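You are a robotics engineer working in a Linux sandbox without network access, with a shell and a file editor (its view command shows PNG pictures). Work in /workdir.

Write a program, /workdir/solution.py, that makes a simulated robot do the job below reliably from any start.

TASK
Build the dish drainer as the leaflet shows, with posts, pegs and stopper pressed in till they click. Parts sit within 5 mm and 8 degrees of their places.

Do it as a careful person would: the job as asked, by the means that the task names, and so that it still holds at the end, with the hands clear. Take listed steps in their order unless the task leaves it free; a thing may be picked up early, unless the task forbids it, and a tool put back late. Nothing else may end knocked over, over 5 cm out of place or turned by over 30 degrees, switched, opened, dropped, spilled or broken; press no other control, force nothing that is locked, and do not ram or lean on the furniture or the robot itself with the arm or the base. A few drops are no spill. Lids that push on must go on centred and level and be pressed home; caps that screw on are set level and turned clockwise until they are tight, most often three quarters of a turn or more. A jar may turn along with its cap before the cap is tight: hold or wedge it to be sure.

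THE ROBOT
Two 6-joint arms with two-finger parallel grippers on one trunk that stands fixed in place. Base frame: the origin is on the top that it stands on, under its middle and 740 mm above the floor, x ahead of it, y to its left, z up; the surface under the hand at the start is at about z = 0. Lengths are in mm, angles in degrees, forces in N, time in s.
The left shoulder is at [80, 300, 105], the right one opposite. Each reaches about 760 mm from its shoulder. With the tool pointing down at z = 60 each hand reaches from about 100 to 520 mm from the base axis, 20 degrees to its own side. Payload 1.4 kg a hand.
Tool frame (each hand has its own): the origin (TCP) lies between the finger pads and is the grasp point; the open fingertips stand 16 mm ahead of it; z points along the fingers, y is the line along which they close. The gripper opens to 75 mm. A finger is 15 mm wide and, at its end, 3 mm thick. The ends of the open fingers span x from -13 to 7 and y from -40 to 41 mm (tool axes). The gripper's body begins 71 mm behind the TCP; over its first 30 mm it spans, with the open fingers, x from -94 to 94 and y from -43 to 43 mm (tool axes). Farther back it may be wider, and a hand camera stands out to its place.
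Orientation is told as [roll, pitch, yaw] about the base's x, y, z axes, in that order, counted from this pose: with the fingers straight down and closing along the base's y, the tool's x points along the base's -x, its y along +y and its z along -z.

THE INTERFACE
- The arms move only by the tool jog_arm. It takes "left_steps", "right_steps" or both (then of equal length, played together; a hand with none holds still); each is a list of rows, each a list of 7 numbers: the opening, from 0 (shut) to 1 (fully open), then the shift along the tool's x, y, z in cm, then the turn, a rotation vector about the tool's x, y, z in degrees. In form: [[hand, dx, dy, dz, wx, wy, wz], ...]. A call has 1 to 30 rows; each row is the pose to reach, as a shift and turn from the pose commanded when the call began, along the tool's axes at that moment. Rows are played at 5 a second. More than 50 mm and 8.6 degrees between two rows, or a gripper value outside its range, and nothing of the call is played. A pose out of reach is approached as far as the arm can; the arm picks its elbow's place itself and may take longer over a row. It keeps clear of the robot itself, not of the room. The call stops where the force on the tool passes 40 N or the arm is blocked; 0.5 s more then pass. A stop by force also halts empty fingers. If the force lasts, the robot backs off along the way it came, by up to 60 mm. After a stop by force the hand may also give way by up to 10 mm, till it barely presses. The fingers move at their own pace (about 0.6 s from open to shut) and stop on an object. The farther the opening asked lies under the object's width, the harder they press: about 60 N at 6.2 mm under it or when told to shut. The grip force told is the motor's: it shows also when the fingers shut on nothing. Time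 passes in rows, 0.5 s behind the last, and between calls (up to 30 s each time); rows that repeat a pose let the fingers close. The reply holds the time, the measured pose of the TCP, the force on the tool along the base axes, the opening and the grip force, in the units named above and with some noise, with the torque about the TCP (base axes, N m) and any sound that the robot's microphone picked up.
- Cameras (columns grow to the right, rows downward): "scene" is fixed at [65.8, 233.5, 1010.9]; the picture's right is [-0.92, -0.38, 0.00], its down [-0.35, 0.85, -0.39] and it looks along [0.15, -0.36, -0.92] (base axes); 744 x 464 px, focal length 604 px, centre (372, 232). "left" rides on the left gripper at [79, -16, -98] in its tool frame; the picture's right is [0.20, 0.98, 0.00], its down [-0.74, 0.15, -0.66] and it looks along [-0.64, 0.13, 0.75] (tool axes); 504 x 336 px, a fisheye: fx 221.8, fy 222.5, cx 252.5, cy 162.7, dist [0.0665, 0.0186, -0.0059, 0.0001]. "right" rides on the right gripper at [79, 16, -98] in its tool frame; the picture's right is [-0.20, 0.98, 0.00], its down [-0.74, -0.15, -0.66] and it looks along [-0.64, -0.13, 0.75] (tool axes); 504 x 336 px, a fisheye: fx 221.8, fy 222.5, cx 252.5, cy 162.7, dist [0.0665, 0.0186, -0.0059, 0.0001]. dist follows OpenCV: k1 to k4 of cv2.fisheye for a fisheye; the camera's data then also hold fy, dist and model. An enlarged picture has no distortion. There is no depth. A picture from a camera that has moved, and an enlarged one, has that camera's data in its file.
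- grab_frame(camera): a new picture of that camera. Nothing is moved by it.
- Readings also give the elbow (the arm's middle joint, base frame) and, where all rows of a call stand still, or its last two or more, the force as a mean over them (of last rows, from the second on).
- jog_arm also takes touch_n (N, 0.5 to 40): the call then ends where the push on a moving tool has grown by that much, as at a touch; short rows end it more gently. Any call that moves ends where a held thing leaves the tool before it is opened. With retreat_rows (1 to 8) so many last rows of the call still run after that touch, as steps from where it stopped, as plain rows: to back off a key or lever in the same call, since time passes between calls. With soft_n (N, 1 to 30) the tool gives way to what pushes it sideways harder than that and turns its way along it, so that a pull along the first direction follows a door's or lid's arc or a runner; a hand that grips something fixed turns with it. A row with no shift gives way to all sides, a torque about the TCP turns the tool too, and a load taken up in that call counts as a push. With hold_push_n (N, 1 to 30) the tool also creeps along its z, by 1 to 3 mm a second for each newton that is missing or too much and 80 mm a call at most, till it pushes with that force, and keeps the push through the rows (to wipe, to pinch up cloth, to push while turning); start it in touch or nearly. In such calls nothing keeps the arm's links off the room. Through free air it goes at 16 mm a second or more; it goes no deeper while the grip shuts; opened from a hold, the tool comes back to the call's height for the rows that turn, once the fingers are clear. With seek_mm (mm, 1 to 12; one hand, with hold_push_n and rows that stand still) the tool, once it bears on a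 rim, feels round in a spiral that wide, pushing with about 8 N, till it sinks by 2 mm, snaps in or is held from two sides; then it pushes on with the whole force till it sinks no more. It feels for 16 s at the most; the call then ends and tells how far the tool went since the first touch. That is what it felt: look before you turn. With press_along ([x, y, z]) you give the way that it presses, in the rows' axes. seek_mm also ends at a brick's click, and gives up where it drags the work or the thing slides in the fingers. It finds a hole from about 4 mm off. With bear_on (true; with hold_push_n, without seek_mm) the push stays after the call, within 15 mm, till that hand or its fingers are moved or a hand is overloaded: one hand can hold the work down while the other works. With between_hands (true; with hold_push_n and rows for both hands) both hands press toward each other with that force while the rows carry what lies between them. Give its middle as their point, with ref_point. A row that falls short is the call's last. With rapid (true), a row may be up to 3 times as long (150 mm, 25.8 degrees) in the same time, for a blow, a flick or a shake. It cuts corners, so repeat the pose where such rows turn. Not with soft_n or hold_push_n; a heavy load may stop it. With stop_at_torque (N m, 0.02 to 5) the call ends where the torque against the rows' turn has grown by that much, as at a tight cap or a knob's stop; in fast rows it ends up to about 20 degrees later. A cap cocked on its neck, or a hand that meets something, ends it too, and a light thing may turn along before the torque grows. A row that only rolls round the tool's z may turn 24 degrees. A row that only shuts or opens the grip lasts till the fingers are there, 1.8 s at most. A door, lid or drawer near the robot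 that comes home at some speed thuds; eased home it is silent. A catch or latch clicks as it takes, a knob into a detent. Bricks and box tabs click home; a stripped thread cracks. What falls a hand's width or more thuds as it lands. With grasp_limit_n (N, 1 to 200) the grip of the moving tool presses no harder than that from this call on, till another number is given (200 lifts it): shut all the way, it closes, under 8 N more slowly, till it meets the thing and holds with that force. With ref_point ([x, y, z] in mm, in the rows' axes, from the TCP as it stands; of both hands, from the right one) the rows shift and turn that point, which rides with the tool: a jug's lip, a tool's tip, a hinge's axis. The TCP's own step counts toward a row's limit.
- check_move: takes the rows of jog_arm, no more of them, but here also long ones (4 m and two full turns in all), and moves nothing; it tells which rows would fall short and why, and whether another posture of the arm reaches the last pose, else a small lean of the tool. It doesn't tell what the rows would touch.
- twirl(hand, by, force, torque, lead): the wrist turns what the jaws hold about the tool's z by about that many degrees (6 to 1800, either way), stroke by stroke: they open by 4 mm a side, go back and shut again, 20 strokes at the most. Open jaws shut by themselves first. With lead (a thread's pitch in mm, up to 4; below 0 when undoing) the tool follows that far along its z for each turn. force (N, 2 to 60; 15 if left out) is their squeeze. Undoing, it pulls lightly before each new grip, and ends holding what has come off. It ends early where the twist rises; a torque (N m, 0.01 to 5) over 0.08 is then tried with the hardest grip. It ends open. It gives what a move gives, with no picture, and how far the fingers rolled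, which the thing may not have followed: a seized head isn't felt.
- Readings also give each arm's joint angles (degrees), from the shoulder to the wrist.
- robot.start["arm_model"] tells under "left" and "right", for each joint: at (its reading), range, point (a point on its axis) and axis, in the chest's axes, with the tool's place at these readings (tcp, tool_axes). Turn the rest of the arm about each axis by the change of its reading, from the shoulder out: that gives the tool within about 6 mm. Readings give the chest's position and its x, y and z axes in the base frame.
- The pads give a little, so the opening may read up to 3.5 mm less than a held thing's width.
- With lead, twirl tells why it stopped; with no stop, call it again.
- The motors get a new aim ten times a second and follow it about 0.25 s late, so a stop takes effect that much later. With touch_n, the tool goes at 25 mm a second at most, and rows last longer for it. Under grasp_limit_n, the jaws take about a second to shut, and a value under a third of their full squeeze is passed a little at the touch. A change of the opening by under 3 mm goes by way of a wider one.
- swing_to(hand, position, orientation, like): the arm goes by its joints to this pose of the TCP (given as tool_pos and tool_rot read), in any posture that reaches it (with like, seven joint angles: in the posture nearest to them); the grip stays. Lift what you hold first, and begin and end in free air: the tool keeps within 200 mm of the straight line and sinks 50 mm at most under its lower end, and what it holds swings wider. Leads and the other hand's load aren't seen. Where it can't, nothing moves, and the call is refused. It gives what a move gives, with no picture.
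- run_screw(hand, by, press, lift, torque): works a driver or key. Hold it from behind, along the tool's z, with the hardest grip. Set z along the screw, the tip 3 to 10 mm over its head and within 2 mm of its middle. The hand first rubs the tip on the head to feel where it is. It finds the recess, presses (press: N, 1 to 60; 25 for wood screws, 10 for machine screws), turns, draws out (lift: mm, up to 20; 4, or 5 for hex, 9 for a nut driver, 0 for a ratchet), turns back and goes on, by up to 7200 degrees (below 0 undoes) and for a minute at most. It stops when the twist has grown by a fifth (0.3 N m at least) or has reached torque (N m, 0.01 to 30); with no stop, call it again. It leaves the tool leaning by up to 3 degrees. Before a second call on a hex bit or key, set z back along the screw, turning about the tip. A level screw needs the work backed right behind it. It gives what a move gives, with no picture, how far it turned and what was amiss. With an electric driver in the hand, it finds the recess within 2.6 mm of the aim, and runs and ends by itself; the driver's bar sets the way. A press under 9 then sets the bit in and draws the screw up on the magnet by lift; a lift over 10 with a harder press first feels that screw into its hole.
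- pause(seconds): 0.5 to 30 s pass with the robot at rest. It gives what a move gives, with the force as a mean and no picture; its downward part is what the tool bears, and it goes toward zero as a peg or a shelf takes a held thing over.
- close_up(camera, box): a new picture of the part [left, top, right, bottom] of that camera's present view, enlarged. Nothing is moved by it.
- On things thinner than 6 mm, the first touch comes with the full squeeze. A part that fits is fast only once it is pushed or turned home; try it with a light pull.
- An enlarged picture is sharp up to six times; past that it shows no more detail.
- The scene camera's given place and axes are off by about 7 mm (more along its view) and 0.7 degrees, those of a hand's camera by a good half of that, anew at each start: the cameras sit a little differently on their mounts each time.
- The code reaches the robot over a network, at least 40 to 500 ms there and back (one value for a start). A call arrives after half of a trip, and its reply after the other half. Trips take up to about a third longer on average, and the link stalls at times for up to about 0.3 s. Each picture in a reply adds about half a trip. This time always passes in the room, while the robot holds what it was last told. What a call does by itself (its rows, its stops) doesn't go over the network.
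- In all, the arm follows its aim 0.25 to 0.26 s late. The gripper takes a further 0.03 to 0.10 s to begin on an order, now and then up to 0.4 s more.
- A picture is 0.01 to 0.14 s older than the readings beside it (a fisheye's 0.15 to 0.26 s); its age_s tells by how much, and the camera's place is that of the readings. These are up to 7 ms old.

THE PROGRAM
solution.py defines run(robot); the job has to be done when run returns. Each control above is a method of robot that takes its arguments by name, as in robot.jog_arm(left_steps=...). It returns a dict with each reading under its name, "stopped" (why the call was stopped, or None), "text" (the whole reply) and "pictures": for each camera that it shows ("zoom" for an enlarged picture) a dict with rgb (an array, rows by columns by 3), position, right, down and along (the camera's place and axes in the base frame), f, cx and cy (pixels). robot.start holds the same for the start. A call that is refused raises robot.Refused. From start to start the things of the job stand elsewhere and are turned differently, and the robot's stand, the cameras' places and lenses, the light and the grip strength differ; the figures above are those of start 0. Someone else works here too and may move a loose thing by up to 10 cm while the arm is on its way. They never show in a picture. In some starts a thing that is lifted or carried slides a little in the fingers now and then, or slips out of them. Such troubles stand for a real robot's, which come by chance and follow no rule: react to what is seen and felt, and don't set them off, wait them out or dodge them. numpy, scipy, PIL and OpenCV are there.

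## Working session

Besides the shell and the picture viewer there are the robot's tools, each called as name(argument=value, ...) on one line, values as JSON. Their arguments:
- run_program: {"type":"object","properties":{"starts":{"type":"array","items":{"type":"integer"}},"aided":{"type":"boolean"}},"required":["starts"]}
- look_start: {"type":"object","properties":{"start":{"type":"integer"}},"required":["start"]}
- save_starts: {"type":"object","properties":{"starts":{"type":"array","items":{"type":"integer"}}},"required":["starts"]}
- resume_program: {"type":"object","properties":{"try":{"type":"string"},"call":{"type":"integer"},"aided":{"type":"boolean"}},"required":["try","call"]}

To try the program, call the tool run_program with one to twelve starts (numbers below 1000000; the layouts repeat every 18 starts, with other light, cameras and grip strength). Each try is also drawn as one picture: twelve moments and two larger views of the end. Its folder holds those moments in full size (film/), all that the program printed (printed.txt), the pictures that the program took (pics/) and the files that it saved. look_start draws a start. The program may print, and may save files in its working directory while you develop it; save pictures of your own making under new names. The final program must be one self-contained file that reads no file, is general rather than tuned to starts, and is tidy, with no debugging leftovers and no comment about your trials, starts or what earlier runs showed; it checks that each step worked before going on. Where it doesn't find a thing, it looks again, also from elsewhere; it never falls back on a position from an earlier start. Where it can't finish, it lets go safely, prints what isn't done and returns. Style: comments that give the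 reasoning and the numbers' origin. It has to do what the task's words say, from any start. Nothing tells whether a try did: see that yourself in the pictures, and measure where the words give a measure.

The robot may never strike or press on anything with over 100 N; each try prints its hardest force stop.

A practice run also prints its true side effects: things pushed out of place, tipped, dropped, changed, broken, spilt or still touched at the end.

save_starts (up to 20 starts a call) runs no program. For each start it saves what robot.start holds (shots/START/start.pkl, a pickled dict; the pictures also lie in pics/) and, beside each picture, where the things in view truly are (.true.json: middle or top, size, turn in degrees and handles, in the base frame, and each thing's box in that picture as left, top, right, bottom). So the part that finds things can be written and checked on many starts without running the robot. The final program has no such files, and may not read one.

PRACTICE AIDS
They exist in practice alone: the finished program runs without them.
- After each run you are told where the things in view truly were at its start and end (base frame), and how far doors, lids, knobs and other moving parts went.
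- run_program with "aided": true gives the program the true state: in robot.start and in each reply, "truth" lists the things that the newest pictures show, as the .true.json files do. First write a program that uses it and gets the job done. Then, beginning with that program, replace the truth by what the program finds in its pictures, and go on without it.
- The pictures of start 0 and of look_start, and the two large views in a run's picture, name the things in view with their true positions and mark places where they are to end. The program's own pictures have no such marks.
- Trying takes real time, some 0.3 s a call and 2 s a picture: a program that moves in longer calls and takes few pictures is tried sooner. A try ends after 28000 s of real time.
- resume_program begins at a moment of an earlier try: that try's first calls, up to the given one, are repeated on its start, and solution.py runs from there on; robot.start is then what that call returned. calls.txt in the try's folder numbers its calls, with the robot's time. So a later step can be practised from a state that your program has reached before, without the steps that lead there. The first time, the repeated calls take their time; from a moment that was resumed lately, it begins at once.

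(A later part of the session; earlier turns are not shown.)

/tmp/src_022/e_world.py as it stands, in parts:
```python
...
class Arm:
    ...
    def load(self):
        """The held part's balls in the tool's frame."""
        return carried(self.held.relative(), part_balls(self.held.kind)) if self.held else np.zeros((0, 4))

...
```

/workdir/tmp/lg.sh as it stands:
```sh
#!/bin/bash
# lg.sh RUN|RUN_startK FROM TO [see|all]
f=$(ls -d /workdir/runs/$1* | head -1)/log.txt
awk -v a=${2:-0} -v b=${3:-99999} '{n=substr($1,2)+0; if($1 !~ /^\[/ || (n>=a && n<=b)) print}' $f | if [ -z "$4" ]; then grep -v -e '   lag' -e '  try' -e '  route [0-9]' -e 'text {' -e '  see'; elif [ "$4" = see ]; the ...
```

View /workdir/runs/023_start19/film.png

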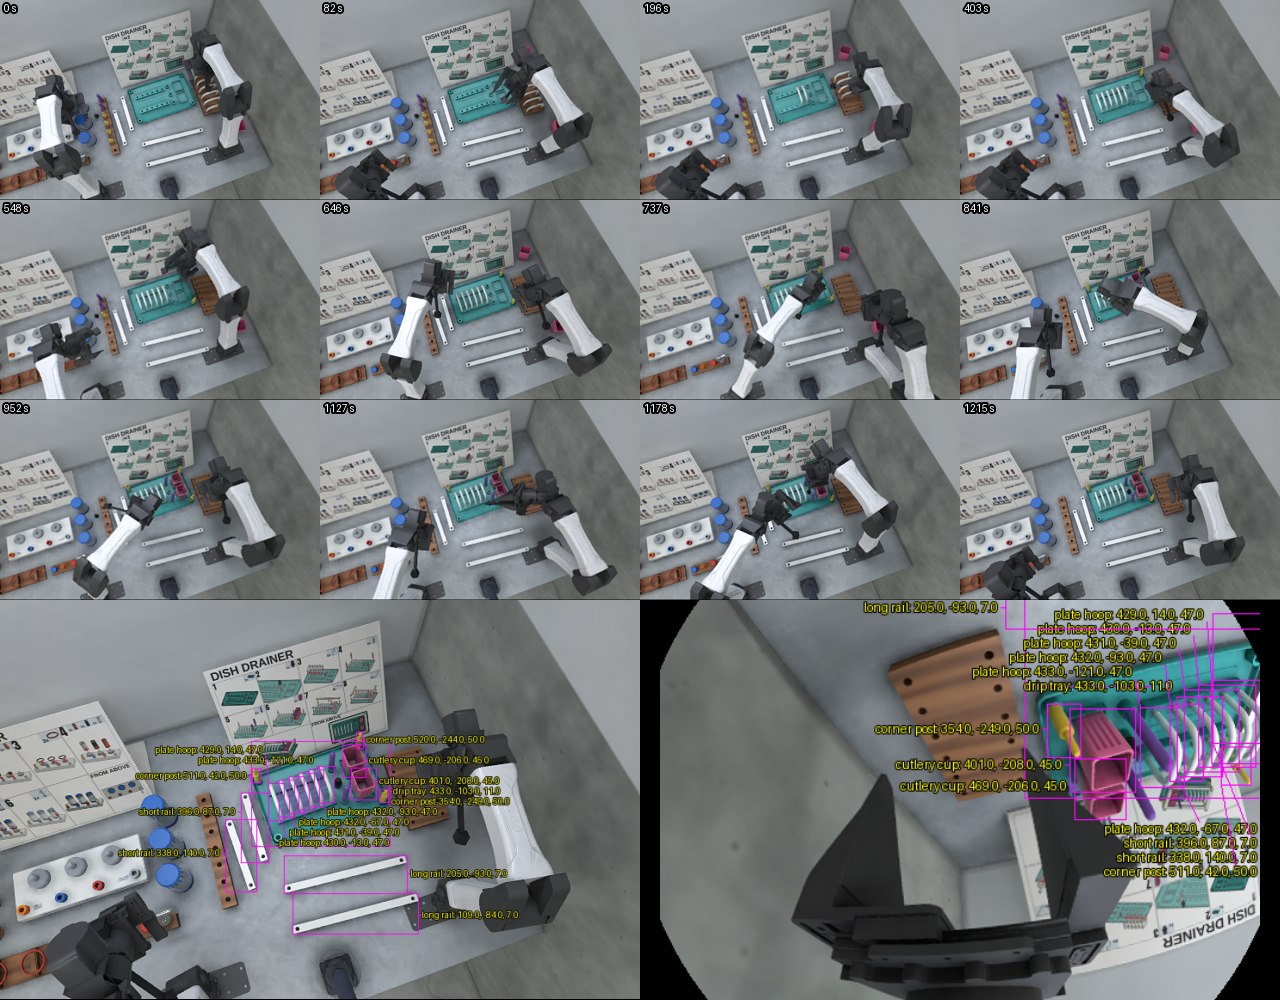

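```bash
cd /workdir && tmp/lg.sh 023_start19 197 215 all | head -70; python3 - <<'EOF'
import pickle, numpy as np
np.set_printoptions(precision=1, suppress=True, linewidth=200)
rec=pickle.load(open('runs/023_start19/rec.pkl','rb'))
for n,k,a,r,t in rec:
    if 200<=n<=206 or 478<=n<=483:
        print(n,k,{x:(len(y) if 'steps' in x else y) for x,y in a.items()}, r.get('t'), r.get('left_tool_pos'), r.get('left_tool_rot'), r.get('left_grip_width'), r.get('left_grasp_force'), r.get('left_ft_force'), r.get('stopped'))
        if n in (204,481): print(np.array(a['left_steps']))
EOF
```

```text
[197 643] MARK done 8 post
[198 645] PLAN post left 0.2 [ 0.  0. 44.] [ 0.34  0.   -0.94] [358.78 192.47   7.33] [ 0.01 -0.01  1.  ] 
[198 645]  near 2.9 26.6
[198 645]   route 3 0.0 26.2 [40.   26.62]
[199 650]    lag [ 0.3   0.18 -0.31 -0.14  0.4   0.34] [-1.  1.  1. -1. -1. -1.] band [0.03 0.19 0.21 0.42 0.57 0.49] bias [ 0.04 -0.02  0.08  0.02  0.06  0.2 ] [-0.6  1.3 -0.4]
[200 652]   see left holder 0.91 162 [-0.67 -0.98 -0.83 -0.02  0.27 -0.17] [358.78 191.63   0.29] True
[200 652]   see left post 0.88 36 [ 0.5  -0.14 -0.07  0.03 -0.1   0.  ] [359.27 191.4    7.31] True
[200 652]  pre [-2.12 -0.68  0.85  0.44 -0.06  0.14]
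[201 657]    lag [-0.07 -0.5   0.19  0.09 -0.21 -0.01] [ 1.  1.  1. -1.  1.  1.] band [0.03 0.23 0.15 0.45 0.49 0.42] bias [ 0.15  0.05 -0.03 -0.03  0.2   0.32] [-0.1 -0.9  1.5]
[201 657]  at [ 0.26  0.31 -1.92 -0.17 -0.25  0.04] [-0.1 -0.9  1.5]
[202 659]  shut 14.7 [ 0.11  0.17 -2.73 -0.16 -0.15 -0.14] [ 1.8 -2.   4.2]
[203 661]  put cost [0.]
[203 661]  near 4.6 14.0
[203 663]   route 3 -1.0 11.9 [11.86 17.49]
[204 672]   text {} | heard: thud / stopped in row 23 (left hand): the held thing left the tool; the commanded pose is now the measured one
[204 672]   STOP heard: thud / stopped in row 23 (left hand): the held thing left the tool; the commanded pose is now the measured one
[205 673] TROUBLE the post slipped out of the fingers
[205 673] MARK trouble
[213 685]   route 1 0.0 30.1 [30.74 40.  ]
[214 688]   route 1 0.0 40.0 [40. 40.]
200 grab_frame {'camera': 'left'} None None None None None None None
201 jog_arm {'left_steps': 14} 429.9 [369.4, 191.7, 51.8] [0.8, -21.2, -16.9] 28.1 0.1 [-0.1, -0.9, 1.5] None
202 jog_arm {'left_steps': 2} 431.2 [369.4, 191.3, 51.0] [0.9, -21.3, -17.2] 14.7 58.8 [1.8, -2.0, 4.2] None
203 jog_arm {'left_steps': 3} 432.6 [370.9, 190.7, 77.0] [0.8, -21.8, -17.3] 14.6 59.2 [1.0, -0.1, -2.7] None
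204 jog_arm {'left_steps': 30} 439.1 [377.3, 77.7, 354.3] [16.1, -54.6, -48.7] 0.1 41.2 [0.0, -0.3, 3.1] stopped in row 23 (left hand): the held thing left the tool; the commanded pose is now the measured one
[[  0.   -0.9  -0.2  -0.7  -0.7  -1.9   0.9]
 [  0.   -1.6  -0.4  -1.4  -0.7  -3.3   1.4]
 [  0.   -2.3  -0.6  -2.2  -0.6  -4.6   1.9]
 [  0.   -3.   -0.9  -3.1  -0.5  -6.2   2.4]
 [  0.   -3.8  -1.2  -4.1  -0.4  -7.8   3. ]
 [  0.   -4.5  -1.6  -5.2  -0.3  -9.6   3.6]
 [  0.   -5.5  -2.   -6.7  -0.1 -12.    4.3]
 [  0.   -6.5  -2.5  -8.6   0.2 -14.8   5.1]
 [  0.   -7.5  -3.1 -10.7   0.5 -17.8   6. ]
 [  0.   -8.3  -3.6 -13.    0.9 -21.    6.9]
 [  0.   -9.   -4.2 -15.4   1.3 -24.3   7.7]
 [  0.   -9.5  -4.7 -18.    1.8 -27.6   8.4]
 [  0.   -9.9  -5.1 -20.7   2.4 -31.    9.1]
 [  0.  -10.   -5.5 -23.4   3.1 -34.5   9.8]
 [  0.   -9.9  -5.8 -26.3   3.8 -38.1  10.4]
 [  0.   -9.7  -6.  -29.3   4.7 -41.8  10.9]
 [  0.   -9.7  -6.  -29.3   4.7 -41.8  10.9]
 [  0.   -9.7  -6.  -29.3   4.7 -41.8  10.9]
 [  0.  -11.3  -7.4 -27.5   4.3 -39.3  14.1]
 [  0.  -12.6  -8.7 -25.8   4.  -37.2  17. ]
 [  0.  -13.8 -10.  -24.    3.7 -35.2  19.9]
 [  0.  -14.8 -11.3 -22.3   3.4 -33.2  22.6]
 [  0.  -15.6 -12.6 -20.5   3.2 -31.4  25.4]
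 [  0.  -16.3 -13.9 -18.6   3.  -29.6  28. ]
 [  0.  -16.8 -15.3 -16.8   2.8 -27.9  30.7]
 [  0.  -16.8 -15.3 -16.8   2.8 -27.9  30.7]
 [  0.  -16.8 -15.3 -16.8   2.8 -27.9  30.7]
 [  0.  -17.2 -15.1 -14.5   4.  -25.   27.9]
 [  0.  -17.6 -14.7 -12.4   4.2 -22.5  26.1]
 [  0.  -17.9 -14.3 -10.4   4.4 -20.1  24.3]]
205 swing_to {'hand': 'left', 'position': [377.3, 77.7, 354.3], 'orientation': [16.099999999999998, -54.599999999999994, -48.7], 'like': [39.2, -1.0, 0.0, 66.7, 58.5, 98.3, -5.6]} 440.1 [377.1, 77.6, 354.1] [15.7, -54.7, -48.2] 0.1 41.5 [-0.5, -0.1, 0.6] None
206 swing_to {'hand': 'left', 'position': [377.1, 77.6, 354.1], 'orientation': [15.7, -54.699999999999996, -48.2], 'like': [39.2, -1.0, 0.0, 66.7, 58.5, 98.3, -5.3]} 441.0 [377.1, 77.7, 354.2] [15.7, -54.7, -48.2] 0.1 41.4 [0.9, -0.1, 0.7] None
478 jog_arm {'left_steps': 22} 1053.2 [220.6, 125.6, 198.4] [-84.0, 7.6, 12.4] 20.8 0.0 [-0.5, 0.6, 1.2] None
479 grab_frame {'camera': 'left'} None None None None None None None
480 jog_arm {'left_steps': 13} 1058.2 [231.0, 71.0, 199.0] [-84.9, 7.4, 12.1] 20.7 2.3 [0.7, 1.9, 0.6] None
481 jog_arm {'left_steps': 17} 1059.6 [228.3, 88.4, 201.5] [-84.8, 6.5, 11.6] 20.1 0.0 [-0.5, -0.2, 1.2] stopped in row 4 (left hand): the held thing left the tool; the commanded pose is now the measured one
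[[ 0.3  0.2  0.2 -1.2 -0.4  1.1  0.4]
 [ 0.3  0.1  0.2 -2.2 -0.5  1.3  0.5]
 [ 0.3 -0.   0.2 -3.2 -0.6  1.5  0.6]
 [ 0.3 -0.1  0.2 -4.2 -0.8  1.7  0.7]
 [ 0.3 -0.3  0.3 -5.2 -0.9  1.9  0.8]
 [ 0.3 -0.3  0.3 -5.2 -0.9  1.9  0.8]
 [ 0.3 -0.5  0.5 -4.2 -1.1  1.1 -0.1]
 [ 0.3 -0.4  0.4 -3.5 -0.9  1.1 -0.1]
 [ 0.3 -0.4  0.4 -2.7 -0.8  1.1 -0.1]
 [ 0.3 -0.3  0.4 -2.  -0.7  1.1 -0.1]
 [ 0.3 -0.3  0.4 -1.2 -0.6  1.1 -0.1]
 [ 0.3 -0.3  0.1 -0.4 -0.3  1.1  0.2]
 [ 0.3 -0.2  0.1  0.3 -0.2  1.1  0.2]
 [ 0.3 -0.2  0.1  0.3 -0.2  1.1  0.2]
 [ 0.3 -0.2  0.1  0.3 -0.2  1.1  0.2]
 [ 0.3 -0.2  0.1  0.3 -0.2  1.1  0.2]
 [ 0.3 -0.2  0.1  0.3 -0.2  1.1  0.2]]
482 swing_to {'hand': 'left', 'position': [228.3, 88.4, 201.5], 'orientation': [-84.8, 6.500000000000003, 11.600000000000003], 'like': [12.6, -31.9, 0.0, 159.3, -24.7, 24.2, 84.8]} 1060.6 [230.3, 88.4, 201.9] [-84.8, 6.5, 12.2] 20.1 0.0 [-2.5, -0.7, -0.8] None
483 swing_to {'hand': 'left', 'position': [230.3, 88.4, 201.9], 'orientation': [-84.8, 6.500000000000003, 12.200000000000005], 'like': [12.6, -31.8, 0.0, 159.2, -24.9, 24.8, 85.1]} 1061.5 [230.7, 88.6, 201.2] [-84.6, 6.8, 12.2] 20.1 0.1 [-1.6, -0.8, 0.1] None
```

```bash
cd /workdir && cat src/e_world.py src/f_find.py | head -420
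```

```text
# ---------------------------------------------------------------- what is known
# The joints' readings are off by degrees and the cameras by millimetres, while the holes leave
# about 2 mm. So one Kalman filter holds all unknowns (each arm's errors, the cameras' mounts,
# every thing's pose), and each picture corrects them together.

class Belief:
    def __init__(self):
        self.x, self.P = np.zeros(0), np.zeros((0, 0))

    def add(self, cov, mean=0.0):
        """New unknowns; returns their indices."""
        own = len(self.x) + np.arange(len(cov))
        self.x, self.P = np.r_[self.x, mean + np.zeros(len(cov))], block_diag(self.P, cov)
        return own

    def fade(self, own, keep, cov):
        """Keeps a share of what is known about these unknowns and adds doubt."""
        self.x[own] *= keep
        self.P[own] *= np.reshape(keep, (-1, 1))
        self.P[:, own] *= keep
        self.P[np.ix_(own, own)] += cov

    def slope(self, model, used, x):
        """The pose that `model` gives for x, and how it moves with each of the unknowns used."""
        T, J = model(x), np.zeros((6, len(x)))
        for i in used:
            y = x.copy()
            y[i] += 1e-5
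            J[:, i] = twist(T, model(y)) / 1e-5
        return T, J

    def update(self, model, used, fit):
        """Takes in a fit of the pose that `model` predicts; iterated, as first guesses are far off."""
        # Lens and shape models are good to about 0.15 mm and 0.05 degrees, however many edges match.
        thin = np.linalg.inv(np.eye(6) + fit.info @ spread(0.15, 0.05))
        info, pull, x = thin @ fit.info, thin @ fit.pull, self.x
        for _ in range(4):
            T, J = self.slope(model, used, x)
            gain = self.P @ J.T @ np.linalg.inv(np.eye(6) + info @ J @ self.P @ J.T)
            last, x = x, self.x + gain @ (pull - info @ (twist(fit.T, T) + J @ (self.x - x)))
            if np.abs(J @ (x - last) * [1, 1, 1, 200, 200, 200]).max() < 1.0:
                break
        P = self.P - gain @ info @ J @ self.P
        self.x, self.P = x, (P + P.T) / 2


class Thing:
    """Sits at `local` in its parent's frame (the base frame without one), nudged by six unknowns."""

    def __init__(self, belief, kind, parent=None, local=None, cov=np.eye(6)):
        self.belief, self.kind = belief, kind
        self.own = belief.add(cov)
        self.parent, self.local = parent, local
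        self.hint = 0.0, None  # while it is sought: how likely a place is, and the place
        self.last = None       # its pose when it was lost; from then on it may lie in any way
        self.home = False      # it sits in its seat and needs nothing more
        self.given_up = False  # a whole search didn't find it

    def put(self, parent, local, cov):
        self.parent, self.local = parent, local
        self.belief.fade(self.own, 0.0, 0.0)
        self.loosen(cov)

    def loosen(self, cov):
        """Adds doubt. A round part's spin can't be seen and doesn't matter, so it is held still."""
        free = np.r_[np.ones(5), self.kind not in PLUGGED]
        self.belief.fade(self.own, 1.0, cov * np.outer(free, free))

    def lose(self):
        self.last = self.pose()
        self.hint = 1.0, apply(self.last, np.vstack(self.shape.pieces)).mean(0) * [1, 1, 0]
        self.parent, self.local, self.home = None, None, False

    @property
    def shape(self):
        laid = self.parent is None and self.known and self.local[2, 2] > 0.7
        state = 'sunk ' if isinstance(self.parent, Thing) else 'laid ' if laid else ''
        return SHAPES.get(state + self.kind, SHAPES[self.kind])

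    @property
    def astray(self):
        return self.last is not None and self.kind in FALLEN

    @property
    def known(self):
        return self.local is not None and (not isinstance(self.parent, Thing) or self.parent.known)

    def relative(self, x=None):
        return nudged(self.local, (self.belief.x if x is None else x)[self.own])

    def pose(self, x=None):
        return self.relative(x) if self.parent is None else self.parent.pose(x) @ self.relative(x)

    def unknowns(self):
        return self.own if self.parent is None else np.r_[self.own, self.parent.unknowns()]


def level(cov, T):
    """A covariance meant for an upright thing, for one that lies as T."""
    return moved_to(cov, pose(R=T[:3, :3].T))


class Arm:
    """An arm's readings and its errors. True angles = read angles + offset + sag + play + slack."""

    # Degrees, as hand pictures of the tray show them. Sag is per 100 mm of the hand's lever; play
    # counts against the last motion; slack is what is left over and changes with every move.
    OFFSET = [1.0, 1.0, 1.2, 2.0, 2.0, 2.0]
    SAG, SAG_DOUBT = [0, 0.05, 0.05, 0.8, 0.9, 0.2], [0.01, 0.15, 0.25, 0.4, 0.4, 0.3]
    PLAY, PLAY_DOUBT = [-0.13, 0, 0, -0.03, -0.08, -0.05], [0.06, 0.03, 0.03, 0.05, 0.05, 0.04]
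    SLACK = [0.08, 0.04, 0.04, 0.07, 0.07, 0.09]

    def __init__(self, belief, name, start):
        self.belief, self.name, self.base = belief, name, BASES[name]
        self.side = np.sign(self.base[1])
        doubts = np.radians(self.OFFSET + self.SAG_DOUBT + self.PLAY_DOUBT + self.SLACK)
        self.own = belief.add(np.diag(doubts ** 2), np.radians([0] * 6 + self.SAG + self.PLAY + [0] * 6))
        self.way = np.zeros(6)  # -1 to 1: on which side each joint's play is taken up
        self.read = read_pose(start, name)
        self.q = angles(self.base, self.read)
        self.lever = self.levers(self.q)
        self.opening = start[name + '_grip_width']
        mount = inv(self.read) @ View.placed(start['pictures'][name])
        self.camera = Thing(belief, 'camera', self, mount, spread(3.0, 0.4))
        self.held = None

    def levers(self, q):
        frames = links(self.base, q)
        weight_at = frames[6][..., :3, 3] - 120 * frames[6][..., :3, 2]
        return np.stack([np.cross(F[..., :3, axis], weight_at - F[..., :3, 3])[..., 2]
                         for F, (_, axis) in zip(frames, CHAIN)], -1) / -100

    def error(self, lever, way, x=None):
        offset, sag, play, slack = (self.belief.x if x is None else x)[self.own].reshape(4, 6)
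        return offset + sag * lever + play * way + slack

    def true_angles(self, x=None):
        return self.q + self.error(self.lever, self.way, x)

    def reading_for(self, q, way=0.0):
        """What the joints read when they truly stand at q."""
        return q - self.error(self.levers(q - self.belief.x[self.own[:6]]), way)

    def pose(self, x=None):
        return links(self.base, self.true_angles(x))[6]

    def unknowns(self):
        return self.own

    def pass_through(self, q):
        travel = np.degrees(np.abs(q - self.q))
        self.way = np.clip(self.way + np.degrees(q - self.q) / 0.15, -1, 1)
        keep = np.exp(-travel / 3)
        self.belief.fade(self.own[18:], keep, np.diag(np.radians(self.SLACK) ** 2 * (1 - keep ** 2)))
        # The offsets themselves differ a little from posture to posture.
        self.belief.fade(self.own[:6], 1.0, np.diag(np.radians(0.06) ** 2 * travel / 60))
        self.q = q

    def set_slack(self, degrees):
        """Starts the slack anew: wide while a touch may bend the arm, narrow afterwards."""
        self.belief.fade(self.own[18:], 0.0, np.diag(np.radians(degrees) ** 2))

    def absorb(self, read):
        self.read = read
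        self.pass_through(angles(self.base, read))
        self.lever = self.levers(self.q)

    def balls(self, q, opening):
        """The hand's balls and the links' balls at true angles q."""
        frames = links(self.base, q)
        hand = carried(frames[6], np.vstack([finger_balls(opening), palm_balls(opening, self.side)]))
        return hand, np.concatenate([carried(frames[k], b) for k, b in LINK_BALLS.items()], -2)

    def load(self):
        """The held part's balls in the tool's frame."""
        return carried(self.held.relative(), part_balls(self.held.kind)) if self.held else np.zeros((0, 4))

    def bulk(self, q, loaded=True):
        """The whole arm as a few big balls."""
        frames, half = links(self.base, q), self.opening / 2
        hand = [palm_balls(self.opening, self.side), [(-3, 0, 0, half + 16), (-15, 0, -32, half + 28)]]
        return np.concatenate([carried(frames[6], np.vstack(hand + [self.load()] * loaded))]
                              + [carried(frames[k], b) for k, b in LINK_BALLS.items()], -2)


class Shot:
    """A picture, its camera, and where the robot itself is in the way. Good until that camera moves."""

    def __init__(self, world, name, pic, whole=None):
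        self.name, self.pic, self.view = name, pic, View(pic, whole and whole.view.gain)
        self.arm = world.arms.get(name)
        self.camera = self.arm.camera if self.arm else world.scene
        self.aim = inv(whole.view.given) @ self.view.given if whole else np.eye(4)
        mask = np.zeros((self.view.h, self.view.w), np.uint8)
        back = inv(self.pose())
        for arm in world.arms.values():
            hand, limbs = arm.balls(arm.true_angles(), arm.opening)
            if arm is self.arm:
                fingers = Shape('black', finger_pieces(arm.opening) + [block(48, 75, -100, -62, at=(-42, 0))])
                for _, _, uv in silhouettes(self.view, fingers, back @ arm.pose()):
                    cv2.fillPoly(mask, [uv], 1, shift=4)
                    cv2.polylines(mask, [uv], True, 1, int(self.view.f[0] / 60), shift=4)
            balls = carried(back, limbs[:6] if arm is self.arm else np.vstack([hand, limbs]))
            balls = balls[balls[:, 2] > balls[:, 3]]
            far = balls[:, 2] if self.view.dist is None else np.linalg.norm(balls[:, :3], axis=1)
            radii = self.view.f[0] * (balls[:, 3] + 4) / far
            for uv, r in zip(np.clip(self.view.project(balls[:, :3]), -4000, 4000), radii):
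                cv2.circle(mask, (int(uv[0]), int(uv[1])), int(r + 1), 1, -1)
        self.blocked = mask > 0

    def fill_from(self, earlier):
        """Fills in what the arms hide now from an earlier picture of the same fixed camera."""
        now, then = (np.minimum(cv2.distanceTransform((~s.blocked).astype(np.uint8), cv2.DIST_L2, 3), 30)
                     for s in (self, earlier))
        both = (now >= 30) & (then >= 30)
        old = earlier.view.rgb * self.view.rgb[both].mean(0) / earlier.view.rgb[both].mean(0)
        share = cv2.blur((then > now).astype(np.float32), (5, 5))[..., None]
        rgb = np.clip(share * old + (1 - share) * self.view.rgb, 0, 255).astype(np.uint8)
        self.view, self.blocked = View({**self.pic, 'rgb': rgb}), self.blocked & earlier.blocked
        return self

    def pose(self, x=None):
        return self.camera.pose(x) @ self.aim

    def pixels(self, points):
        return self.view.project(apply(inv(self.pose()), points))

    def shows(self, points):
        """Which points lie in the picture, with no arm in front."""
        uv = self.pixels(points)
        ahead = apply(inv(self.pose()), points)[..., 2] > 10
        px = np.clip(uv, 0, [self.view.w - 1, self.view.h - 1]).astype(int)
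        return ahead & self.view.inside(uv) & ~self.blocked[px[..., 1], px[..., 0]]

    def on_level(self, uv, z):
        """Where the rays through these pixels meet the height z."""
        C = self.pose()
        d = self.view.rays(uv) @ C[:3, :3].T
        return C[:3, 3] + d * ((z - C[2, 3]) / np.minimum(d[..., 2:], -0.05))


KIT = {'tray': 1, 'leaflet': 1, 'holder': 1, 'rack': 1, 'long rail': 2, 'short rail': 2, 'cup': 2, 'stopper': 1,
       'hoop': 6, 'post': 4, 'peg': 2}


class World:
    def __init__(self, start):
        self.belief = Belief()
        self.arms = {name: Arm(self.belief, name, start) for name in BASES}
        self.scene = Thing(self.belief, 'camera', None, View.placed(start['pictures']['scene']), spread((6, 6, 9), 0.7))
        self.things = [Thing(self.belief, kind) for kind, count in KIT.items() for _ in range(count)]
        self.tray, self.leaflet, self.holder, self.rack = self.things[:4]
        for part, place in zip(self.all('post') + self.all('peg'), HOLDER_PLACES[1:]):
            part.put(self.holder, place, IN_HOLE[part.kind])
        for part, place in zip(self.all('hoop'), RACK_PLACES):
            part.put(self.rack, place, IN_HOLE[part.kind])
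        # The jars and the wall are kept as rays of the scene camera, so that they follow its corrections.
        self.jar_rays, self.wall_rays = [], []

    def rays_to(self, points):
        return list(apply(inv(self.scene.pose()), np.reshape(points, (-1, 3))))

    def on_rays(self, rays, z):
        C = self.scene.pose()
        return [C[:3, 3] + d * (z - C[2, 3]) / d[2] for d in np.reshape(rays, (-1, 3)) @ C[:3, :3].T]

    @property
    def jars(self):
        return self.on_rays(self.jar_rays, JAR_LID)

    @property
    def wall(self):
        """Two points on the foot of the wall that bounds the table on the right, if it was seen."""
        return self.on_rays(self.wall_rays, 0.0)

    def right_edge(self):
        return np.mean(self.wall, 0)[1] if self.wall else -740.0

    def all(self, kind):
        return [t for t in self.things if t.kind == kind]

    def known(self):
        return [t for t in self.things if t.known]

    def loose(self):
        """The things that stand on the table by themselves, or are to be sought there."""
        return [t for t in self.things if t.parent is None]

    def standing_in(self, thing):
        return [t for t in self.things if t.parent is thing]

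    def other(self, arm):
        return next(a for a in self.arms.values() if a is not arm)

    def free_places(self, part):
        """The places in the tray, the rack or the holder that fit this part and are empty."""
        places = [(self.tray, seat) for kind, seat in SEATS if kind == part.kind]
        places += [(self.rack, seat) for seat in RACK_PLACES if part.kind == 'hoop']
        places += [(self.holder, seat) for seat in HOLDER_PLACES if part.kind in PLUGGED]
        return [(board, seat) for board, seat in places if board.known and self.occupant(board, seat) is None]

    def occupant(self, board, seat):
        return next((t for t in self.standing_in(board) if gap(t.local, seat)[0] < 1), None)

    def done(self, seat):
        part = self.occupant(self.tray, seat)
        return part is not None and part.home

    def left_edge(self):
        """Where the neighbouring kit begins."""
        return min([jar[1] for jar in self.jars] + [570]) + 30

    def absorb(self, reply):
        for name, arm in self.arms.items():
            arm.absorb(read_pose(reply, name))
            arm.opening = reply[name + '_grip_width']

    def doubt(self, arm, q, thing):
        """By how many mm the thing's place would be unsure, seen from the hand in posture q."""
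        lever = arm.levers(q)
        reading = q - arm.error(lever, 0.0)
        _, J = self.belief.slope(lambda x: inv(links(arm.base, reading + arm.error(lever, 0.0, x))[6]) @ thing.pose(x),
                                 np.union1d(arm.own, thing.unknowns()), self.belief.x)
        return math.sqrt(np.trace(J[:3] @ self.belief.P @ J[:3].T))

    def hiding(self, shot, T, size, but=()):
        """Silhouettes of the things that may hide or border something of that size at camera-frame pose T."""
        back, layers = inv(shot.pose()), []
        for other in self.known():
            S = back @ other.pose()
            apart = math.acos(min(float(unit(S[:3, 3]) @ unit(T[:3, 3])), 1.0))
            reach = size / np.linalg.norm(T[:3, 3]) + extent(other.shape) / np.linalg.norm(S[:3, 3])
            if other not in but and other.kind != 'leaflet' and apart < reach:
                layers.append((other.shape.colour, silhouettes(shot.view, other.shape, S)))
        return layers

    def match(self, shot, thing, extra=0.0, along=(), cov=None):
        """Fits a thing, and the things `along` with it, near where it is believed to be."""
        prior, J = self.belief.slope(*self.model(shot, thing), self.belief.x)
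        body = Body(thing.shape, *[(t.shape, inv(thing.pose()) @ t.pose()) for t in along])
        others = self.hiding(shot, prior, extent(thing.shape), [thing, *along])
        if cov is None:
            cov = J @ self.belief.P @ J.T + spread(0.2, 0.1) + extra
        return locate(shot.view, body, prior, cov, others, shot.blocked)

    @staticmethod
    def model(shot, thing):
        return (lambda x: inv(shot.pose(x)) @ thing.pose(x)), np.union1d(shot.camera.unknowns(), thing.unknowns())

    def accept(self, shot, thing, fit):
        self.belief.update(*self.model(shot, thing), fit)

    def calibrate(self, shot):
        """The fingers' outline tells how the camera sits on the hand."""
        arm = shot.arm
        prior, J = self.belief.slope(*self.model(shot, arm), self.belief.x)
        below = np.zeros_like(shot.blocked)
        below[int(0.68 * shot.view.h):] = True  # there the fingers merge with the gripper's body
        fit = locate(shot.view, Body(Shape('black', finger_pieces(arm.opening))), prior,
                     J @ self.belief.P @ J.T, (), below)
        if fit.share > 0.5:
            self.accept(shot, arm, fit)
        return fit


def extent(shape):
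    return max(float(np.linalg.norm(piece, axis=1).max()) for piece in shape.pieces)


# ---------------------------------------------------------------- finding things
# A picture is laid flat onto the table, where a thing's footprint is sought by its colour. Each
# such guess then has to pass a fit of the thing's edges.

CELL = 3.0
GRID = np.stack(np.meshgrid(np.arange(-150, 750, CELL), np.arange(-900, 650, CELL), indexing='ij'), -1)
ON_TABLE = spread((40, 40, 0.2), (0.1, 0.1, 20))
ANYHOW = spread((40, 40, 10), (10, 10, 20))
TUMBLED = spread((7, 7, 8), (9, 9, 8))
CLOSE = 400.0  # from this near, a picture tells how a part lies
LEAST_SHARE = {'leaflet': 0.5, 'rack': 0.45, 'holder': 0.42, 'long rail': 0.75, 'short rail': 0.75}


def from_above(shot, image, z):
    """The image laid onto the level z; 0 where that level isn't seen, or only at a flat angle."""
    points = np.dstack([GRID, np.full(GRID.shape[:2], float(z))])
    steep = unit(points - shot.pose()[:3, 3])[..., 2] < -0.3
    return look_up(image.astype(np.float32), shot.pixels(points)) * (shot.shows(points) & steep)


def unexplained(world, shot, colour=None):
    """The pixels that neither the robot nor a known thing (of that colour, if one is given) accounts for."""
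    mask = shot.blocked.astype(np.uint8)
    back = inv(shot.pose())
    robot = Shape('black', [apply(T, block(h[0] + r, h[1] + r, -h[2] - r, h[2] + r))
                            for T, h, r in FEET['left'] + FEET['right'] + MAST[1:]] + [turned((52, 0), (52, 40))])
    shapes = [(t.shape, t.pose()) for t in world.known() if colour is None or t.shape.colour in (colour, 'paper')]
    shapes += [(SHAPES['jar'], flat(x, y)) for x, y, _ in world.jars]
    for shape, T in shapes + [(robot, np.eye(4))]:
        for _, _, uv in silhouettes(shot.view, shape, back @ T):
            cv2.fillPoly(mask, [uv], 1, shift=4)
            cv2.polylines(mask, [uv], True, 1, 3, shift=4)
    return mask == 0


def colour_from_above(world, shot, colour, z, free):
    top = from_above(shot, shot.view.colour(colour) * free, z) * (GRID[..., 1] < world.left_edge())
    if colour == 'white':  # the table may shine as brightly, so only brighter than its surroundings counts
        light = from_above(shot, shot.view.img.min(-1), z)
        around = cv2.medianBlur(np.clip(light * 100, 0, 255).astype(np.uint8), 27) / 100
        top *= soft(light / np.maximum(around, 0.4), 1.05, 1.3)
    return top.astype(np.float32)


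def footprints(top, shape, rest=np.eye(4), most=3, span=180):
    """Poses at which the shape, resting so and seen from above, fills with the score in `top` and its border doesn't."""
    corners = [apply(rest, piece)[:, :2] for piece in shape.pieces]
    reach = int(max(np.linalg.norm(c, axis=1).max() for c in corners)) + 14
    plan = np.zeros((2 * reach + 1, 2 * reach + 1), np.uint8)  # 1 mm a pixel
```

```bash
cd /workdir && cat tmp/t6.py; cat src/d_arm.py; cat tmp/pre.py; ls runs/023_start19 runs/023_start19/film shots/1 shots/1/pics; ls runs/023_start19/st | head -20
```

```text
exec(open('/workdir/tmp/pre.py').read())
log=lambda *a:None
import time
L=pickle.load(open('/workdir/tmp/layouts.pkl','rb'))
def job_of(i):
    job=Job(types.SimpleNamespace(start=start(i))); w=job.world; l=L[i]
    for t,T in zip(w.things,l['things']):
        if T is not None: t.put(None,T,spread(1,.2))
    st=w.all('stopper')[0]
    if not st.known: st.put(None,flat(*{12:(467,233),16:(150,-265),1:(200,100),2:(150,-60),5:(100,-230),6:(150,-200)}[i]),spread(1,.2))
    w.wall_rays=w.rays_to([(100,l['wall'],0),(500,l['wall'],0)]); x0=280 if i in(3,4,5,17) else 316; w.jar_rays=w.rays_to([np.array([x0+86*k,l['wall']+790,105]) for k in range(3)])
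    return job
def setq(arm,q):
    arm.q=arm.reading_for(q); arm.lever=arm.levers(arm.q)
if __name__=='__main__':
  for i in map(int,sys.argv[1:]) if sys.argv[1:] else range(18):
    job=job_of(i); w=job.world; out=[]; t0=time.time(); slow=0
    for kind,S in SEATS:
        t1=time.time()
        try:
            pl=job.choose(kind,S,[]); p=pl.part; arm=pl.arm; lean=math.degrees(math.acos(min(1,-pl.grasp.G[2,2])))
            s='%s%s%.0f/%.0f'%(kind[:2],arm.name[0].upper(),lean,pl.cost)
            p.put(arm,inv(pl.grasp.G),GRIPPED); arm.held=p; arm.opening=pl.grasp.width
            c,turns=rate_putting(w,arm,p,S,[pl.grasp],3.0)
            if np.isfinite(c[0]):
                setq(arm,angles(arm.base,raised(w.tray.pose()@S@turns[0],DEPTH[kind]+HOVER)@pl.grasp.G))
                hand=job.hands[arm.name]; ins=Insertion(job,hand,S@turns[0]); own=arm.camera.pose()[:3,3]
                v=vantage(w,w.other(arm),ins.watched()[0],1,280.0,own)
                if v is None:
                    v=vantage(w,w.other(arm),ins.watched()[0],1,420.0,own); s+='(far)' if v else '(NOVIEW)'
            else: s+='(HO)'
            arm.held=None; arm.opening=75
            out.append(s)
        except Trouble as e: p=[p for p in w.all(kind) if not p.home][0]; out.append(kind[:2]+'-----')
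        p.put(w.tray,S,IN_HOLE[kind]); p.home=True; slow=max(slow,time.time()-t1)
    print(i,' '.join(out),round(time.time()-t0),round(slow,1),flush=True)


# ---------------------------------------------------------------- the arms' build
# Lengths and limits follow from robot.start["arm_model"]. The six angles (base, shoulder, elbow,
# wrist pitch, wrist roll, spin) are counted from the pose in which all links point straight up.

BASES = {'left': np.array([60.0, 300, 0]), 'right': np.array([60.0, -300, 0])}
SHOULDER_AT, UPPER, FORE, WRIST = (20.0, 0.0, 105.0), 264.0, 252.3, 73.7
TOOL_AT = np.array([44.0, 0.0, 166.3])
CHAIN = [((0, 0, 0), 2), (SHOULDER_AT, 1), ((0, 0, UPPER), 1), ((0, 0, FORE), 1), ((0, 0, WRIST), 0), ((0, 0, 0), 2)]
JOINT_LOW = np.radians([-148, -88, 12, -74, -88, -118])   # the elbow stays short of straight
JOINT_HIGH = np.radians([148, 118, 161, 101.8, 88, 118])


def links(base, q):
    """Frames of the six joints and of the tool, for one set of angles or a stack of them."""
    T, frames = pose(base), []
    for k, (step, axis) in enumerate(CHAIN):
        turn = np.tile(pose(step), q.shape[:-1] + (1, 1))
        i, j = (axis + 1) % 3, (axis + 2) % 3
        turn[..., i, i] = turn[..., j, j] = np.cos(q[..., k])
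        turn[..., j, i] = np.sin(q[..., k])
        turn[..., i, j] = -turn[..., j, i]
        T = T @ turn
        frames.append(T)
    return frames + [T @ pose(TOOL_AT)]


def angles(base, T):
    """The angles that put the tool at T (or a stack of poses). Out of reach, the elbow's is 0."""
    R = T[..., :3, :3]
    W = T[..., :3, 3] - R @ TOOL_AT - base
    heading = np.arctan2(W[..., 1], W[..., 0])
    c, s = np.cos(heading)[..., None], np.sin(heading)[..., None]
    ahead, side = c * R[..., 0, :] + s * R[..., 1, :], c * R[..., 1, :] - s * R[..., 0, :]
    pitch = np.arctan2(ahead[..., 2], R[..., 2, 2]) % (2 * np.pi)
    r = np.hypot(W[..., 0], W[..., 1]) - WRIST * np.sin(pitch) - SHOULDER_AT[0]
    z = W[..., 2] - WRIST * np.cos(pitch) - SHOULDER_AT[2]
    elbow = np.arccos(np.clip((r * r + z * z - UPPER ** 2 - FORE ** 2) / (2 * UPPER * FORE), -1, 1))
    shoulder = np.arctan2(r, z) - np.arctan2(FORE * np.sin(elbow), UPPER + FORE * np.cos(elbow))
    return np.stack([heading, shoulder, elbow, pitch - shoulder - elbow,
                     -np.arcsin(np.clip(side[..., 2], -1, 1)), np.arctan2(side[..., 0], side[..., 1])], -1)


def leeway(q):
    """Degrees to the nearest joint limit."""
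    return np.degrees(np.minimum(q - JOINT_LOW, JOINT_HIGH - q).min(-1))


def lifted(base, q, height):
    """The posture with the hand that much higher by the shoulder alone, which works from anywhere."""
    return q - np.eye(6)[1] * height / np.linalg.norm((links(base, q)[6][:3, 3] - base)[:2])


def finger_balls(opening):
    """The fingers as balls (x, y, z, radius) in the tool's frame; they slant back and thicken upward."""
    balls = []
    for z in (14, 9, 3, -4, -12, -21, -32, -44, -57):
        back, front, thick = (np.interp(z, (-58, -12, 16), v) for v in ((-59, -29, -5), (6, 10, 6), (29, 8, 3.5)))
        r = thick / 2
        for x in np.linspace(back + r, front - r, max(int((front - back) / max(1.3 * thick, 5)), 2) + 1):
            balls += [(x, side * (opening / 2 + r), z, r) for side in (1, -1)]
    return np.array(balls)


def palm_balls(opening, side):
    """The gripper's body with its slides, the stick and the camera, and the motor behind them."""
    wide = max(43.0, opening / 2 + 42) - 14
    return np.array([(x, y, -86, 18) for x in (-76, -44, -10) for y in np.linspace(-wide, wide, 5)]
                    + [(x, -side * 16, -108, 15) for x in (10, 35, 60)] + [(84, -side * 16, -102, 24)]
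                    + [(-44, 0, z, 38) for z in (-118, -155)])


# Balls along the links, each in the frame of the joint that carries it.
LINK_BALLS = {1: [(0, 0, z, 42) for z in (40, 85, 130, 175, 220)],
              2: [(0, 0, 0, 52), (-45, 0, 45, 50)] + [(-50 + 10 * k, 0, 95 + 38 * k, 40) for k in range(4)],
              3: [(0, 0, 0, 44), (-45, 0, 25, 35), (-40, 0, 74, 38), (-72, 0, 74, 34)]}


def carried(T, balls):
    """Balls given in the frame T, or in each of a stack of frames."""
    balls = np.asarray(balls, float)
    centres = balls[:, :3] @ np.swapaxes(T[..., :3, :3], -1, -2) + T[..., None, :3, 3]
    return np.concatenate([centres, np.broadcast_to(balls[:, 3:], centres.shape[:-1] + (1,))], -1)


def part_balls(kind):
    balls = []
    for T, half, r in SOLIDS[kind]:
        axes = [np.linspace(-h, h, int(2 * h / max(2 * r, 20)) + 2) if h > 0 else [0] for h in half]
        balls += [(*p, r) for p in apply(T, np.stack(np.meshgrid(*axes), -1).reshape(-1, 3))]
    return np.array(balls)


# The arms' feet with their plates, and the mast between them.
FEET = {name: [slab(b + [0, 0, 3], (36, 100, 3)), slab(b + [0, 0, 35], (40, 40, 35), 10),
               rod(b + [0, 0, 70], b + [0, 0, 100], 52)] for name, b in BASES.items()}
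MAST = [rod((0, 0, 0), (0, 0, 30), 52), rod((0, 0, 60), (0, 0, 90), 36), rod((0, 0, 90), (-155, 0, 550), 24),
        slab((-130, 0, 650), (80, 80, 80), 40)]
import glob
exec(''.join(open(f).read() for f in sorted(glob.glob('/workdir/src/*.py')))+open('/workdir/tmp/dev.py').read())
def truth(i):
    seen={}
    for c in ['scene','left','right']:
        for t in json.load(open(f'/workdir/shots/{i}/pics/000_{c}.true.json'))['things']: seen[(t['name'],tuple(t['centre']))]=t
    return list(seen.values())
def start(i): return pickle.load(open(f'/workdir/shots/{i}/start.pkl','rb'))
import types
_mod = types.ModuleType('sol'); sys.modules['sol'] = _mod
for _k, _v in list(globals().items()):
    if isinstance(_v, type) and _v.__module__ == __name__: _v.__module__ = 'sol'; setattr(_mod, _k, _v)
class U(pickle.Unpickler):
    def persistent_load(self, k): return None if k == 'robot' else SHAPES[k]
def undump(path): return U(open(path, 'rb')).load()
def shot_of(run,no):
    d=glob.glob('/workdir/runs/%s*'%run)[0]
    w,name,pic,gain,aim=undump(d+'/st/shot%04d.pkl'%no)
    if pic['rgb'].ndim<3: pic['rgb']=cv2.imdecode(pic['rgb'],1)
    w.belief.P=w.belief.P.astype(float)+1e-9*np.eye(len(w.belief.P))*np.diag(w.belief.P)
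    if 'jars' in w.__dict__:
        w.jar_rays=w.rays_to(w.__dict__.pop('jars')); y=w.__dict__.pop('wall'); w.wall_rays=w.rays_to([(100,y,0),(500,y,0)]) if y else []
    for t in w.things: t.__dict__.setdefault('given_up',False); t.__dict__.setdefault('home',False)
    s=Shot(w,name,pic); 
    if np.abs(aim-np.eye(4)).max()>1e-9:
        fake=types.SimpleNamespace(view=types.SimpleNamespace(gain=gain,given=s.view.given@inv(aim))); s=Shot(w,name,pic,fake)
    s.no=no
    return w,s
def keep(*a): pass
def show(*a): pass
def mark(*a): pass
def brief(t): return t
runs/023_start19:
calls.txt
film
film.png
log.txt
pics
printed.txt
rec.pkl
solution.py
st

runs/023_start19/film:
00_0s.png
01_82s.png
02_196s.png
03_403s.png
04_548s.png
05_646s.png
06_737s.png
07_841s.png
08_952s.png
09_1127s.png
10_1178s.png
11_1215s.png

shots/1:
pics
start.pkl

shots/1/pics:
000_left.json
000_left.png
000_left.true.json
000_right.json
000_right.png
000_right.true.json
000_scene.json
000_scene.png
000_scene.true.json
fit0008.jpg
fit0010.jpg
fit0012.jpg
fit0014.jpg
fit0015.jpg
fit0020.jpg
fit0026.jpg
fit0031.jpg
fit0036.jpg
fit0041.jpg
fit0046.jpg
fit0047.jpg
fit0049.jpg
fit0055.jpg
fit0057.jpg
fit0059.jpg
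fit0061.jpg
fit0066.jpg
fit0067.jpg
fit0069.jpg
```

```bash
cd /workdir && sed -n 51,221p src/f_find.py
```

```text
    plan = np.zeros((2 * reach + 1, 2 * reach + 1), np.uint8)  # 1 mm a pixel
    for c in corners:
        cv2.fillPoly(plan, [cv2.convexHull(np.round(c + reach).astype(np.int32))], 1)
    outside = cv2.distanceTransform(1 - plan, cv2.DIST_L2, 3) - cv2.distanceTransform(plan, cv2.DIST_L2, 3)
    n = int(reach / CELL)
    cells = np.stack(np.meshgrid(*[np.arange(-n, n + 1) * CELL] * 2, indexing='ij'), -1)
    best, best_yaw = np.zeros(top.shape, np.float32), np.zeros(top.shape)
    # From one turn to the next, the far ends move by a third of the shape's thickness.
    for yaw in np.arange(0, span, np.clip(math.degrees(-0.65 * outside.min() / reach), 2, 6)):
        out = look_up(outside, cells @ rz(yaw)[:2, :2] + reach)
        inner, border = soft(out, 1, -2), soft(out, 1, 4) * soft(out, 12, 9)
        score = cv2.filter2D(top, -1, (inner / inner.sum() - 0.6 * border / border.sum()).astype(np.float32),
                             borderType=cv2.BORDER_CONSTANT)
        best_yaw[score > best] = yaw
        best = np.maximum(best, score)
    found, box = [], np.abs(np.vstack(corners)).max(0) + [0, 9]
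    while len(found) < most and best.max() > 0.25:
        at = np.unravel_index(best.argmax(), best.shape)
        found.append(flat(*GRID[at], best_yaw[at]))
        best[(np.abs((GRID - GRID[at]) @ found[-1][:2, :2]) < box).all(-1)] = 0
    return found


def patches(shot, score, z, least, most):
    """Middles, on the level z, of the patches whose area as seen (mm²) lies between the bounds."""
    count, _, stats, middles = cv2.connectedComponentsWithStats((score > 0.5).astype(np.uint8))
    found = []
    for k in 1 + np.argsort(-stats[1:, cv2.CC_STAT_AREA])[:60]:
        p = shot.on_level(middles[k], z)
        area = stats[k, cv2.CC_STAT_AREA] * (np.linalg.norm(p - shot.pose()[:3, 3]) / shot.view.f[0]) ** 2
        if least < area < most and -130 < p[0] < 720 and -900 < p[1] < 650:
            found.append(p)
    return found


def standing_poses(world, shot, kind, free):
    """Where this picture suggests a thing of that kind, standing on the table as it was laid out."""
    view, shape = shot.view, SHAPES[kind]
    if kind == 'leaflet':  # it stands behind the tray
        return [flat(world.tray.pose()[0, 3] + 135, world.tray.pose()[1, 3] + y) for y in (-120, -40, 40, 120)]
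    if kind == 'cup':
        return [flat(p[0], p[1], yaw) for p in patches(shot, view.colour('pink') * free, 45, 900, 16000)[:2]
                for yaw in range(0, 180, 30)]
    if kind == 'stopper':
        return [flat(p[0], p[1]) for p in patches(shot, view.colour('black') * free, 22, 170, 1000)
                if world.right_edge() + 5 < p[1] < world.left_edge()][:8]
    if kind in RAILS:
        return footprints(colour_from_above(world, shot, 'white', RAIL, free), shape)
    if kind == 'rack':  # the hoops cut the wood into stripes
        top = cv2.morphologyEx(colour_from_above(world, shot, 'wood', 25, free), cv2.MORPH_CLOSE, np.ones((7, 7), np.uint8))
        return [T @ flat(x, 0) for T in footprints(top, shape, most=1) for x in (0, -30, 30)]
    if kind in ('tray', 'holder'):
        colours, z = (['teal'], 12) if kind == 'tray' else (['wood', 'yellow', 'purple'], 21)
        top = sum(colour_from_above(world, shot, colour, z, free) for colour in colours)
        return [T @ flat(0, 0, turn) for T in footprints(top, shape, most=2) for turn in (0, 180)]
    return []


def fallen_poses(world, shot, kind, free):
    """Where this picture suggests a part of that kind that has toppled."""
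    found = []
    for rest in FALLEN.get(kind, []):
        height = apply(rest, np.vstack(SHAPES[kind].pieces))[:, 2].max()
        top = colour_from_above(world, shot, SHAPES[kind].colour, 0.6 * height, free)
        found += [T @ flat(0, 0, turn) @ rest for T in footprints(top, SHAPES[kind], rest, 2, 360) for turn in (0, 180)]
    return found


def whole(world, shot, thing, T):
    """Whether enough of the thing is in sight at pose T to tell it from look-alikes."""
    if thing.kind in RAILS and T[2, 2] > 0.7:  # rails differ only in length: both holes must show, and white all between
        hole = TIPS[thing.kind][0, 0]
        points = apply(T, [[(x, 0, RAIL) for x in (-hole, *np.linspace(10 - hole, hole - 10, 40), hole)]])
        light = look_up(shot.view.img.min(-1), shot.pixels(points))[0]
        dips = sorted([light[0] / light[2], light[-1] / light[-3]])  # a far hole is blurred and paler
        return bool(shot.shows(points).all() and dips[0] < 0.8 and dips[1] < 0.9
                    and (np.abs(np.diff(np.log(light[1:-1] + 0.05))) < 0.15).all())
    for part in world.standing_in(thing):  # a row of like parts also fits when it is off by one
        S = inv(shot.pose()) @ T @ part.relative()
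        fit = refine(shot.view, Body(part.shape), S, S, spread(0.6, 1.5), (), shot.blocked, (2, 2))
        if fit.share < 0.2 and thing is not world.tray:
            return False
    corners = np.vstack(thing.shape.pieces)
    return shot.shows(apply(T, corners)).mean() > {'leaflet': 0.2, 'tray': 0.45}.get(thing.kind, 0.7)


def search_holes(world, shot, part):
    """A part that was dropped may have fallen into a hole or onto its pins."""
    doubt = IN_HOLE[part.kind] + spread((0, 0, 1.2), 0)  # a plug that hasn't clicked sits higher
    for board, seat in world.free_places(part):
        there = board.pose() @ seat
        if np.linalg.norm((there - part.last)[:2, 3]) < 50 and gap(there, shot.pose())[0] < CLOSE:
            part.put(board, seat, doubt)
            fit = world.match(shot, part)
            log('  try hole', part.kind, there[:3, 3], round(fit.share, 2), fit.count)  # dbg
            if fit.share > 0.62 and fit.count >= 15:
                world.accept(shot, part, fit)
                part.home = board is world.tray and part.kind not in PLUGGED
                return True
            part.parent, part.local = None, None
    return False


def search(world, shot, thing):
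    """Looks for a thing whose place isn't known. A likely one that isn't in plain view is noted as a hint."""
    kind, astray, along, best = thing.kind, thing.astray, world.standing_in(thing), None
    if astray and search_holes(world, shot, thing):
        return True
    free = unexplained(world, shot, thing.shape.colour if astray else None)
    flat_doubt = spread((30, 50, 3), (0.7, 1, 2)) if kind == 'leaflet' else spread((7, 7, 4), (0.7, 0.7, 6))
    poses = standing_poses(world, shot, kind, free) + (fallen_poses(world, shot, kind, free) if astray else [])
    tries = [(T, flat_doubt, ON_TABLE, 1.0) for T in poses]
    if astray:  # it may also be where it was, or rest on other things; on the table is likelier
        eye = shot.pose()[:3, 3]
        lifted = [pose((eye - T[:3, 3]) * 14 / eye[2]) @ T for T in poses]
        tries += [(T, TUMBLED, ANYHOW, 0.8) for T in [thing.last] + lifted]
    for T, doubt, cov, favour in tries:
        thing.put(None, T, 0 * cov)
        fit = world.match(shot, thing, along=along, cov=level(doubt, T))
        there = shot.pose() @ fit.T
        taken = any(t is not thing and t.known and gap(t.pose(), there)[0] < 15 for t in world.all(kind))
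        likely = fit.share > LEAST_SHARE.get(kind, 0.6) and fit.count >= 9 and not taken
        good = likely and whole(world, shot, thing, there) and not (astray and np.linalg.norm(fit.T[:3, 3]) > CLOSE)
        merit = favour * fit.count * fit.share ** 2
        if kind in RAILS and T[2, 2] < 0.7:  # on its side it has more edges to match, but no holes to prove it
            merit *= 0.4
        if fit.share > 0.4: log('  try', kind, T[:3, 3], T[:3, 2], '->', there[:3, 3], there[:3, 2], round(yaw_of(there)), round(fit.share, 2), fit.count, favour, good)  # dbg
        if likely and not good and merit > thing.hint[0]:
            thing.hint = merit, apply(there, np.vstack(thing.shape.pieces)).mean(0)
        if good and (best is None or merit > best[0]):
            if cov is ON_TABLE:  # it stays flat on the table, whatever the camera's error makes of it
                turn = yaw_of(there @ inv(T))
                there = flat(*there[:2, 3], turn, T[2, 3]) @ pose(R=T[:3, :3])
            best = merit, fit, there, cov
            if fit.share > 0.85 and not astray and kind not in ('cup', 'leaflet'):
                break
    thing.local = None
    if best is not None:
        _, fit, there, cov = best
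        thing.put(None, there, level(cov, there))
        if kind != 'leaflet':  # only an obstacle, and not measured well enough to correct a camera
            world.accept(shot, thing, fit)
    return thing.known


def find_jars(world, shot):
    """The neighbouring kit's jars, by their blue lids."""
    for p in patches(shot, shot.view.colour('blue') * ~shot.blocked, JAR_LID, 1300, 6000):
        if p[0] < 600 and unit(p - shot.pose()[:3, 3])[2] < -0.5:
            world.jar_rays = world.rays_to([jar for jar in world.jars if np.linalg.norm(jar - p) > 50] + [p])


def find_wall(world, shot):
    """The table ends at a wall on the right, about along x. The wall is yellower than the table."""
    img = shot.view.img
    seen = from_above(shot, unexplained(world, shot) & (np.ptp(img, axis=-1) < 0.25 * img.max(-1)), 0) > 0.99
    warmth = from_above(shot, (img[..., 1] - img[..., 2]) / (img[..., 1] + 0.05), 0)
    rows = (GRID[:, 0, 0] > -60) & (GRID[:, 0, 0] < 600)
    x, y = GRID[rows, 0, 0] - 300, GRID[0, 3:-3, 1]
    both = (seen[:, :-6] & seen[:, 6:])[rows] & (y < BASES['right'][1] - 110)
    steps = np.clip(warmth[:, :-6] - warmth[:, 6:], -0.05, 0.05)[rows] * both
    best = 0.012  # a weaker step may be the table's own mottling
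    for slope in np.linspace(-0.04, 0.04, 9):
        columns = np.clip(np.arange(len(y)) + np.round(slope * x / CELL).astype(int)[:, None], 0, len(y) - 1)
        step = np.take_along_axis(steps, columns, 1).sum(0) / (np.take_along_axis(both, columns, 1).sum(0) + 30)
        step *= 1 - 25 * slope ** 2  # a short piece of wall tells little about its direction
        if step.max() > best:
            best = step.max()
            middle = y[(np.abs(y - y[step.argmax()]) < 20) & (step > 0.7 * best)].mean()
            world.wall_rays = world.rays_to([(300 + d, middle + slope * d, 0) for d in (-200, 200)])
    log('  wall', world.wall, best)  # dbg
```

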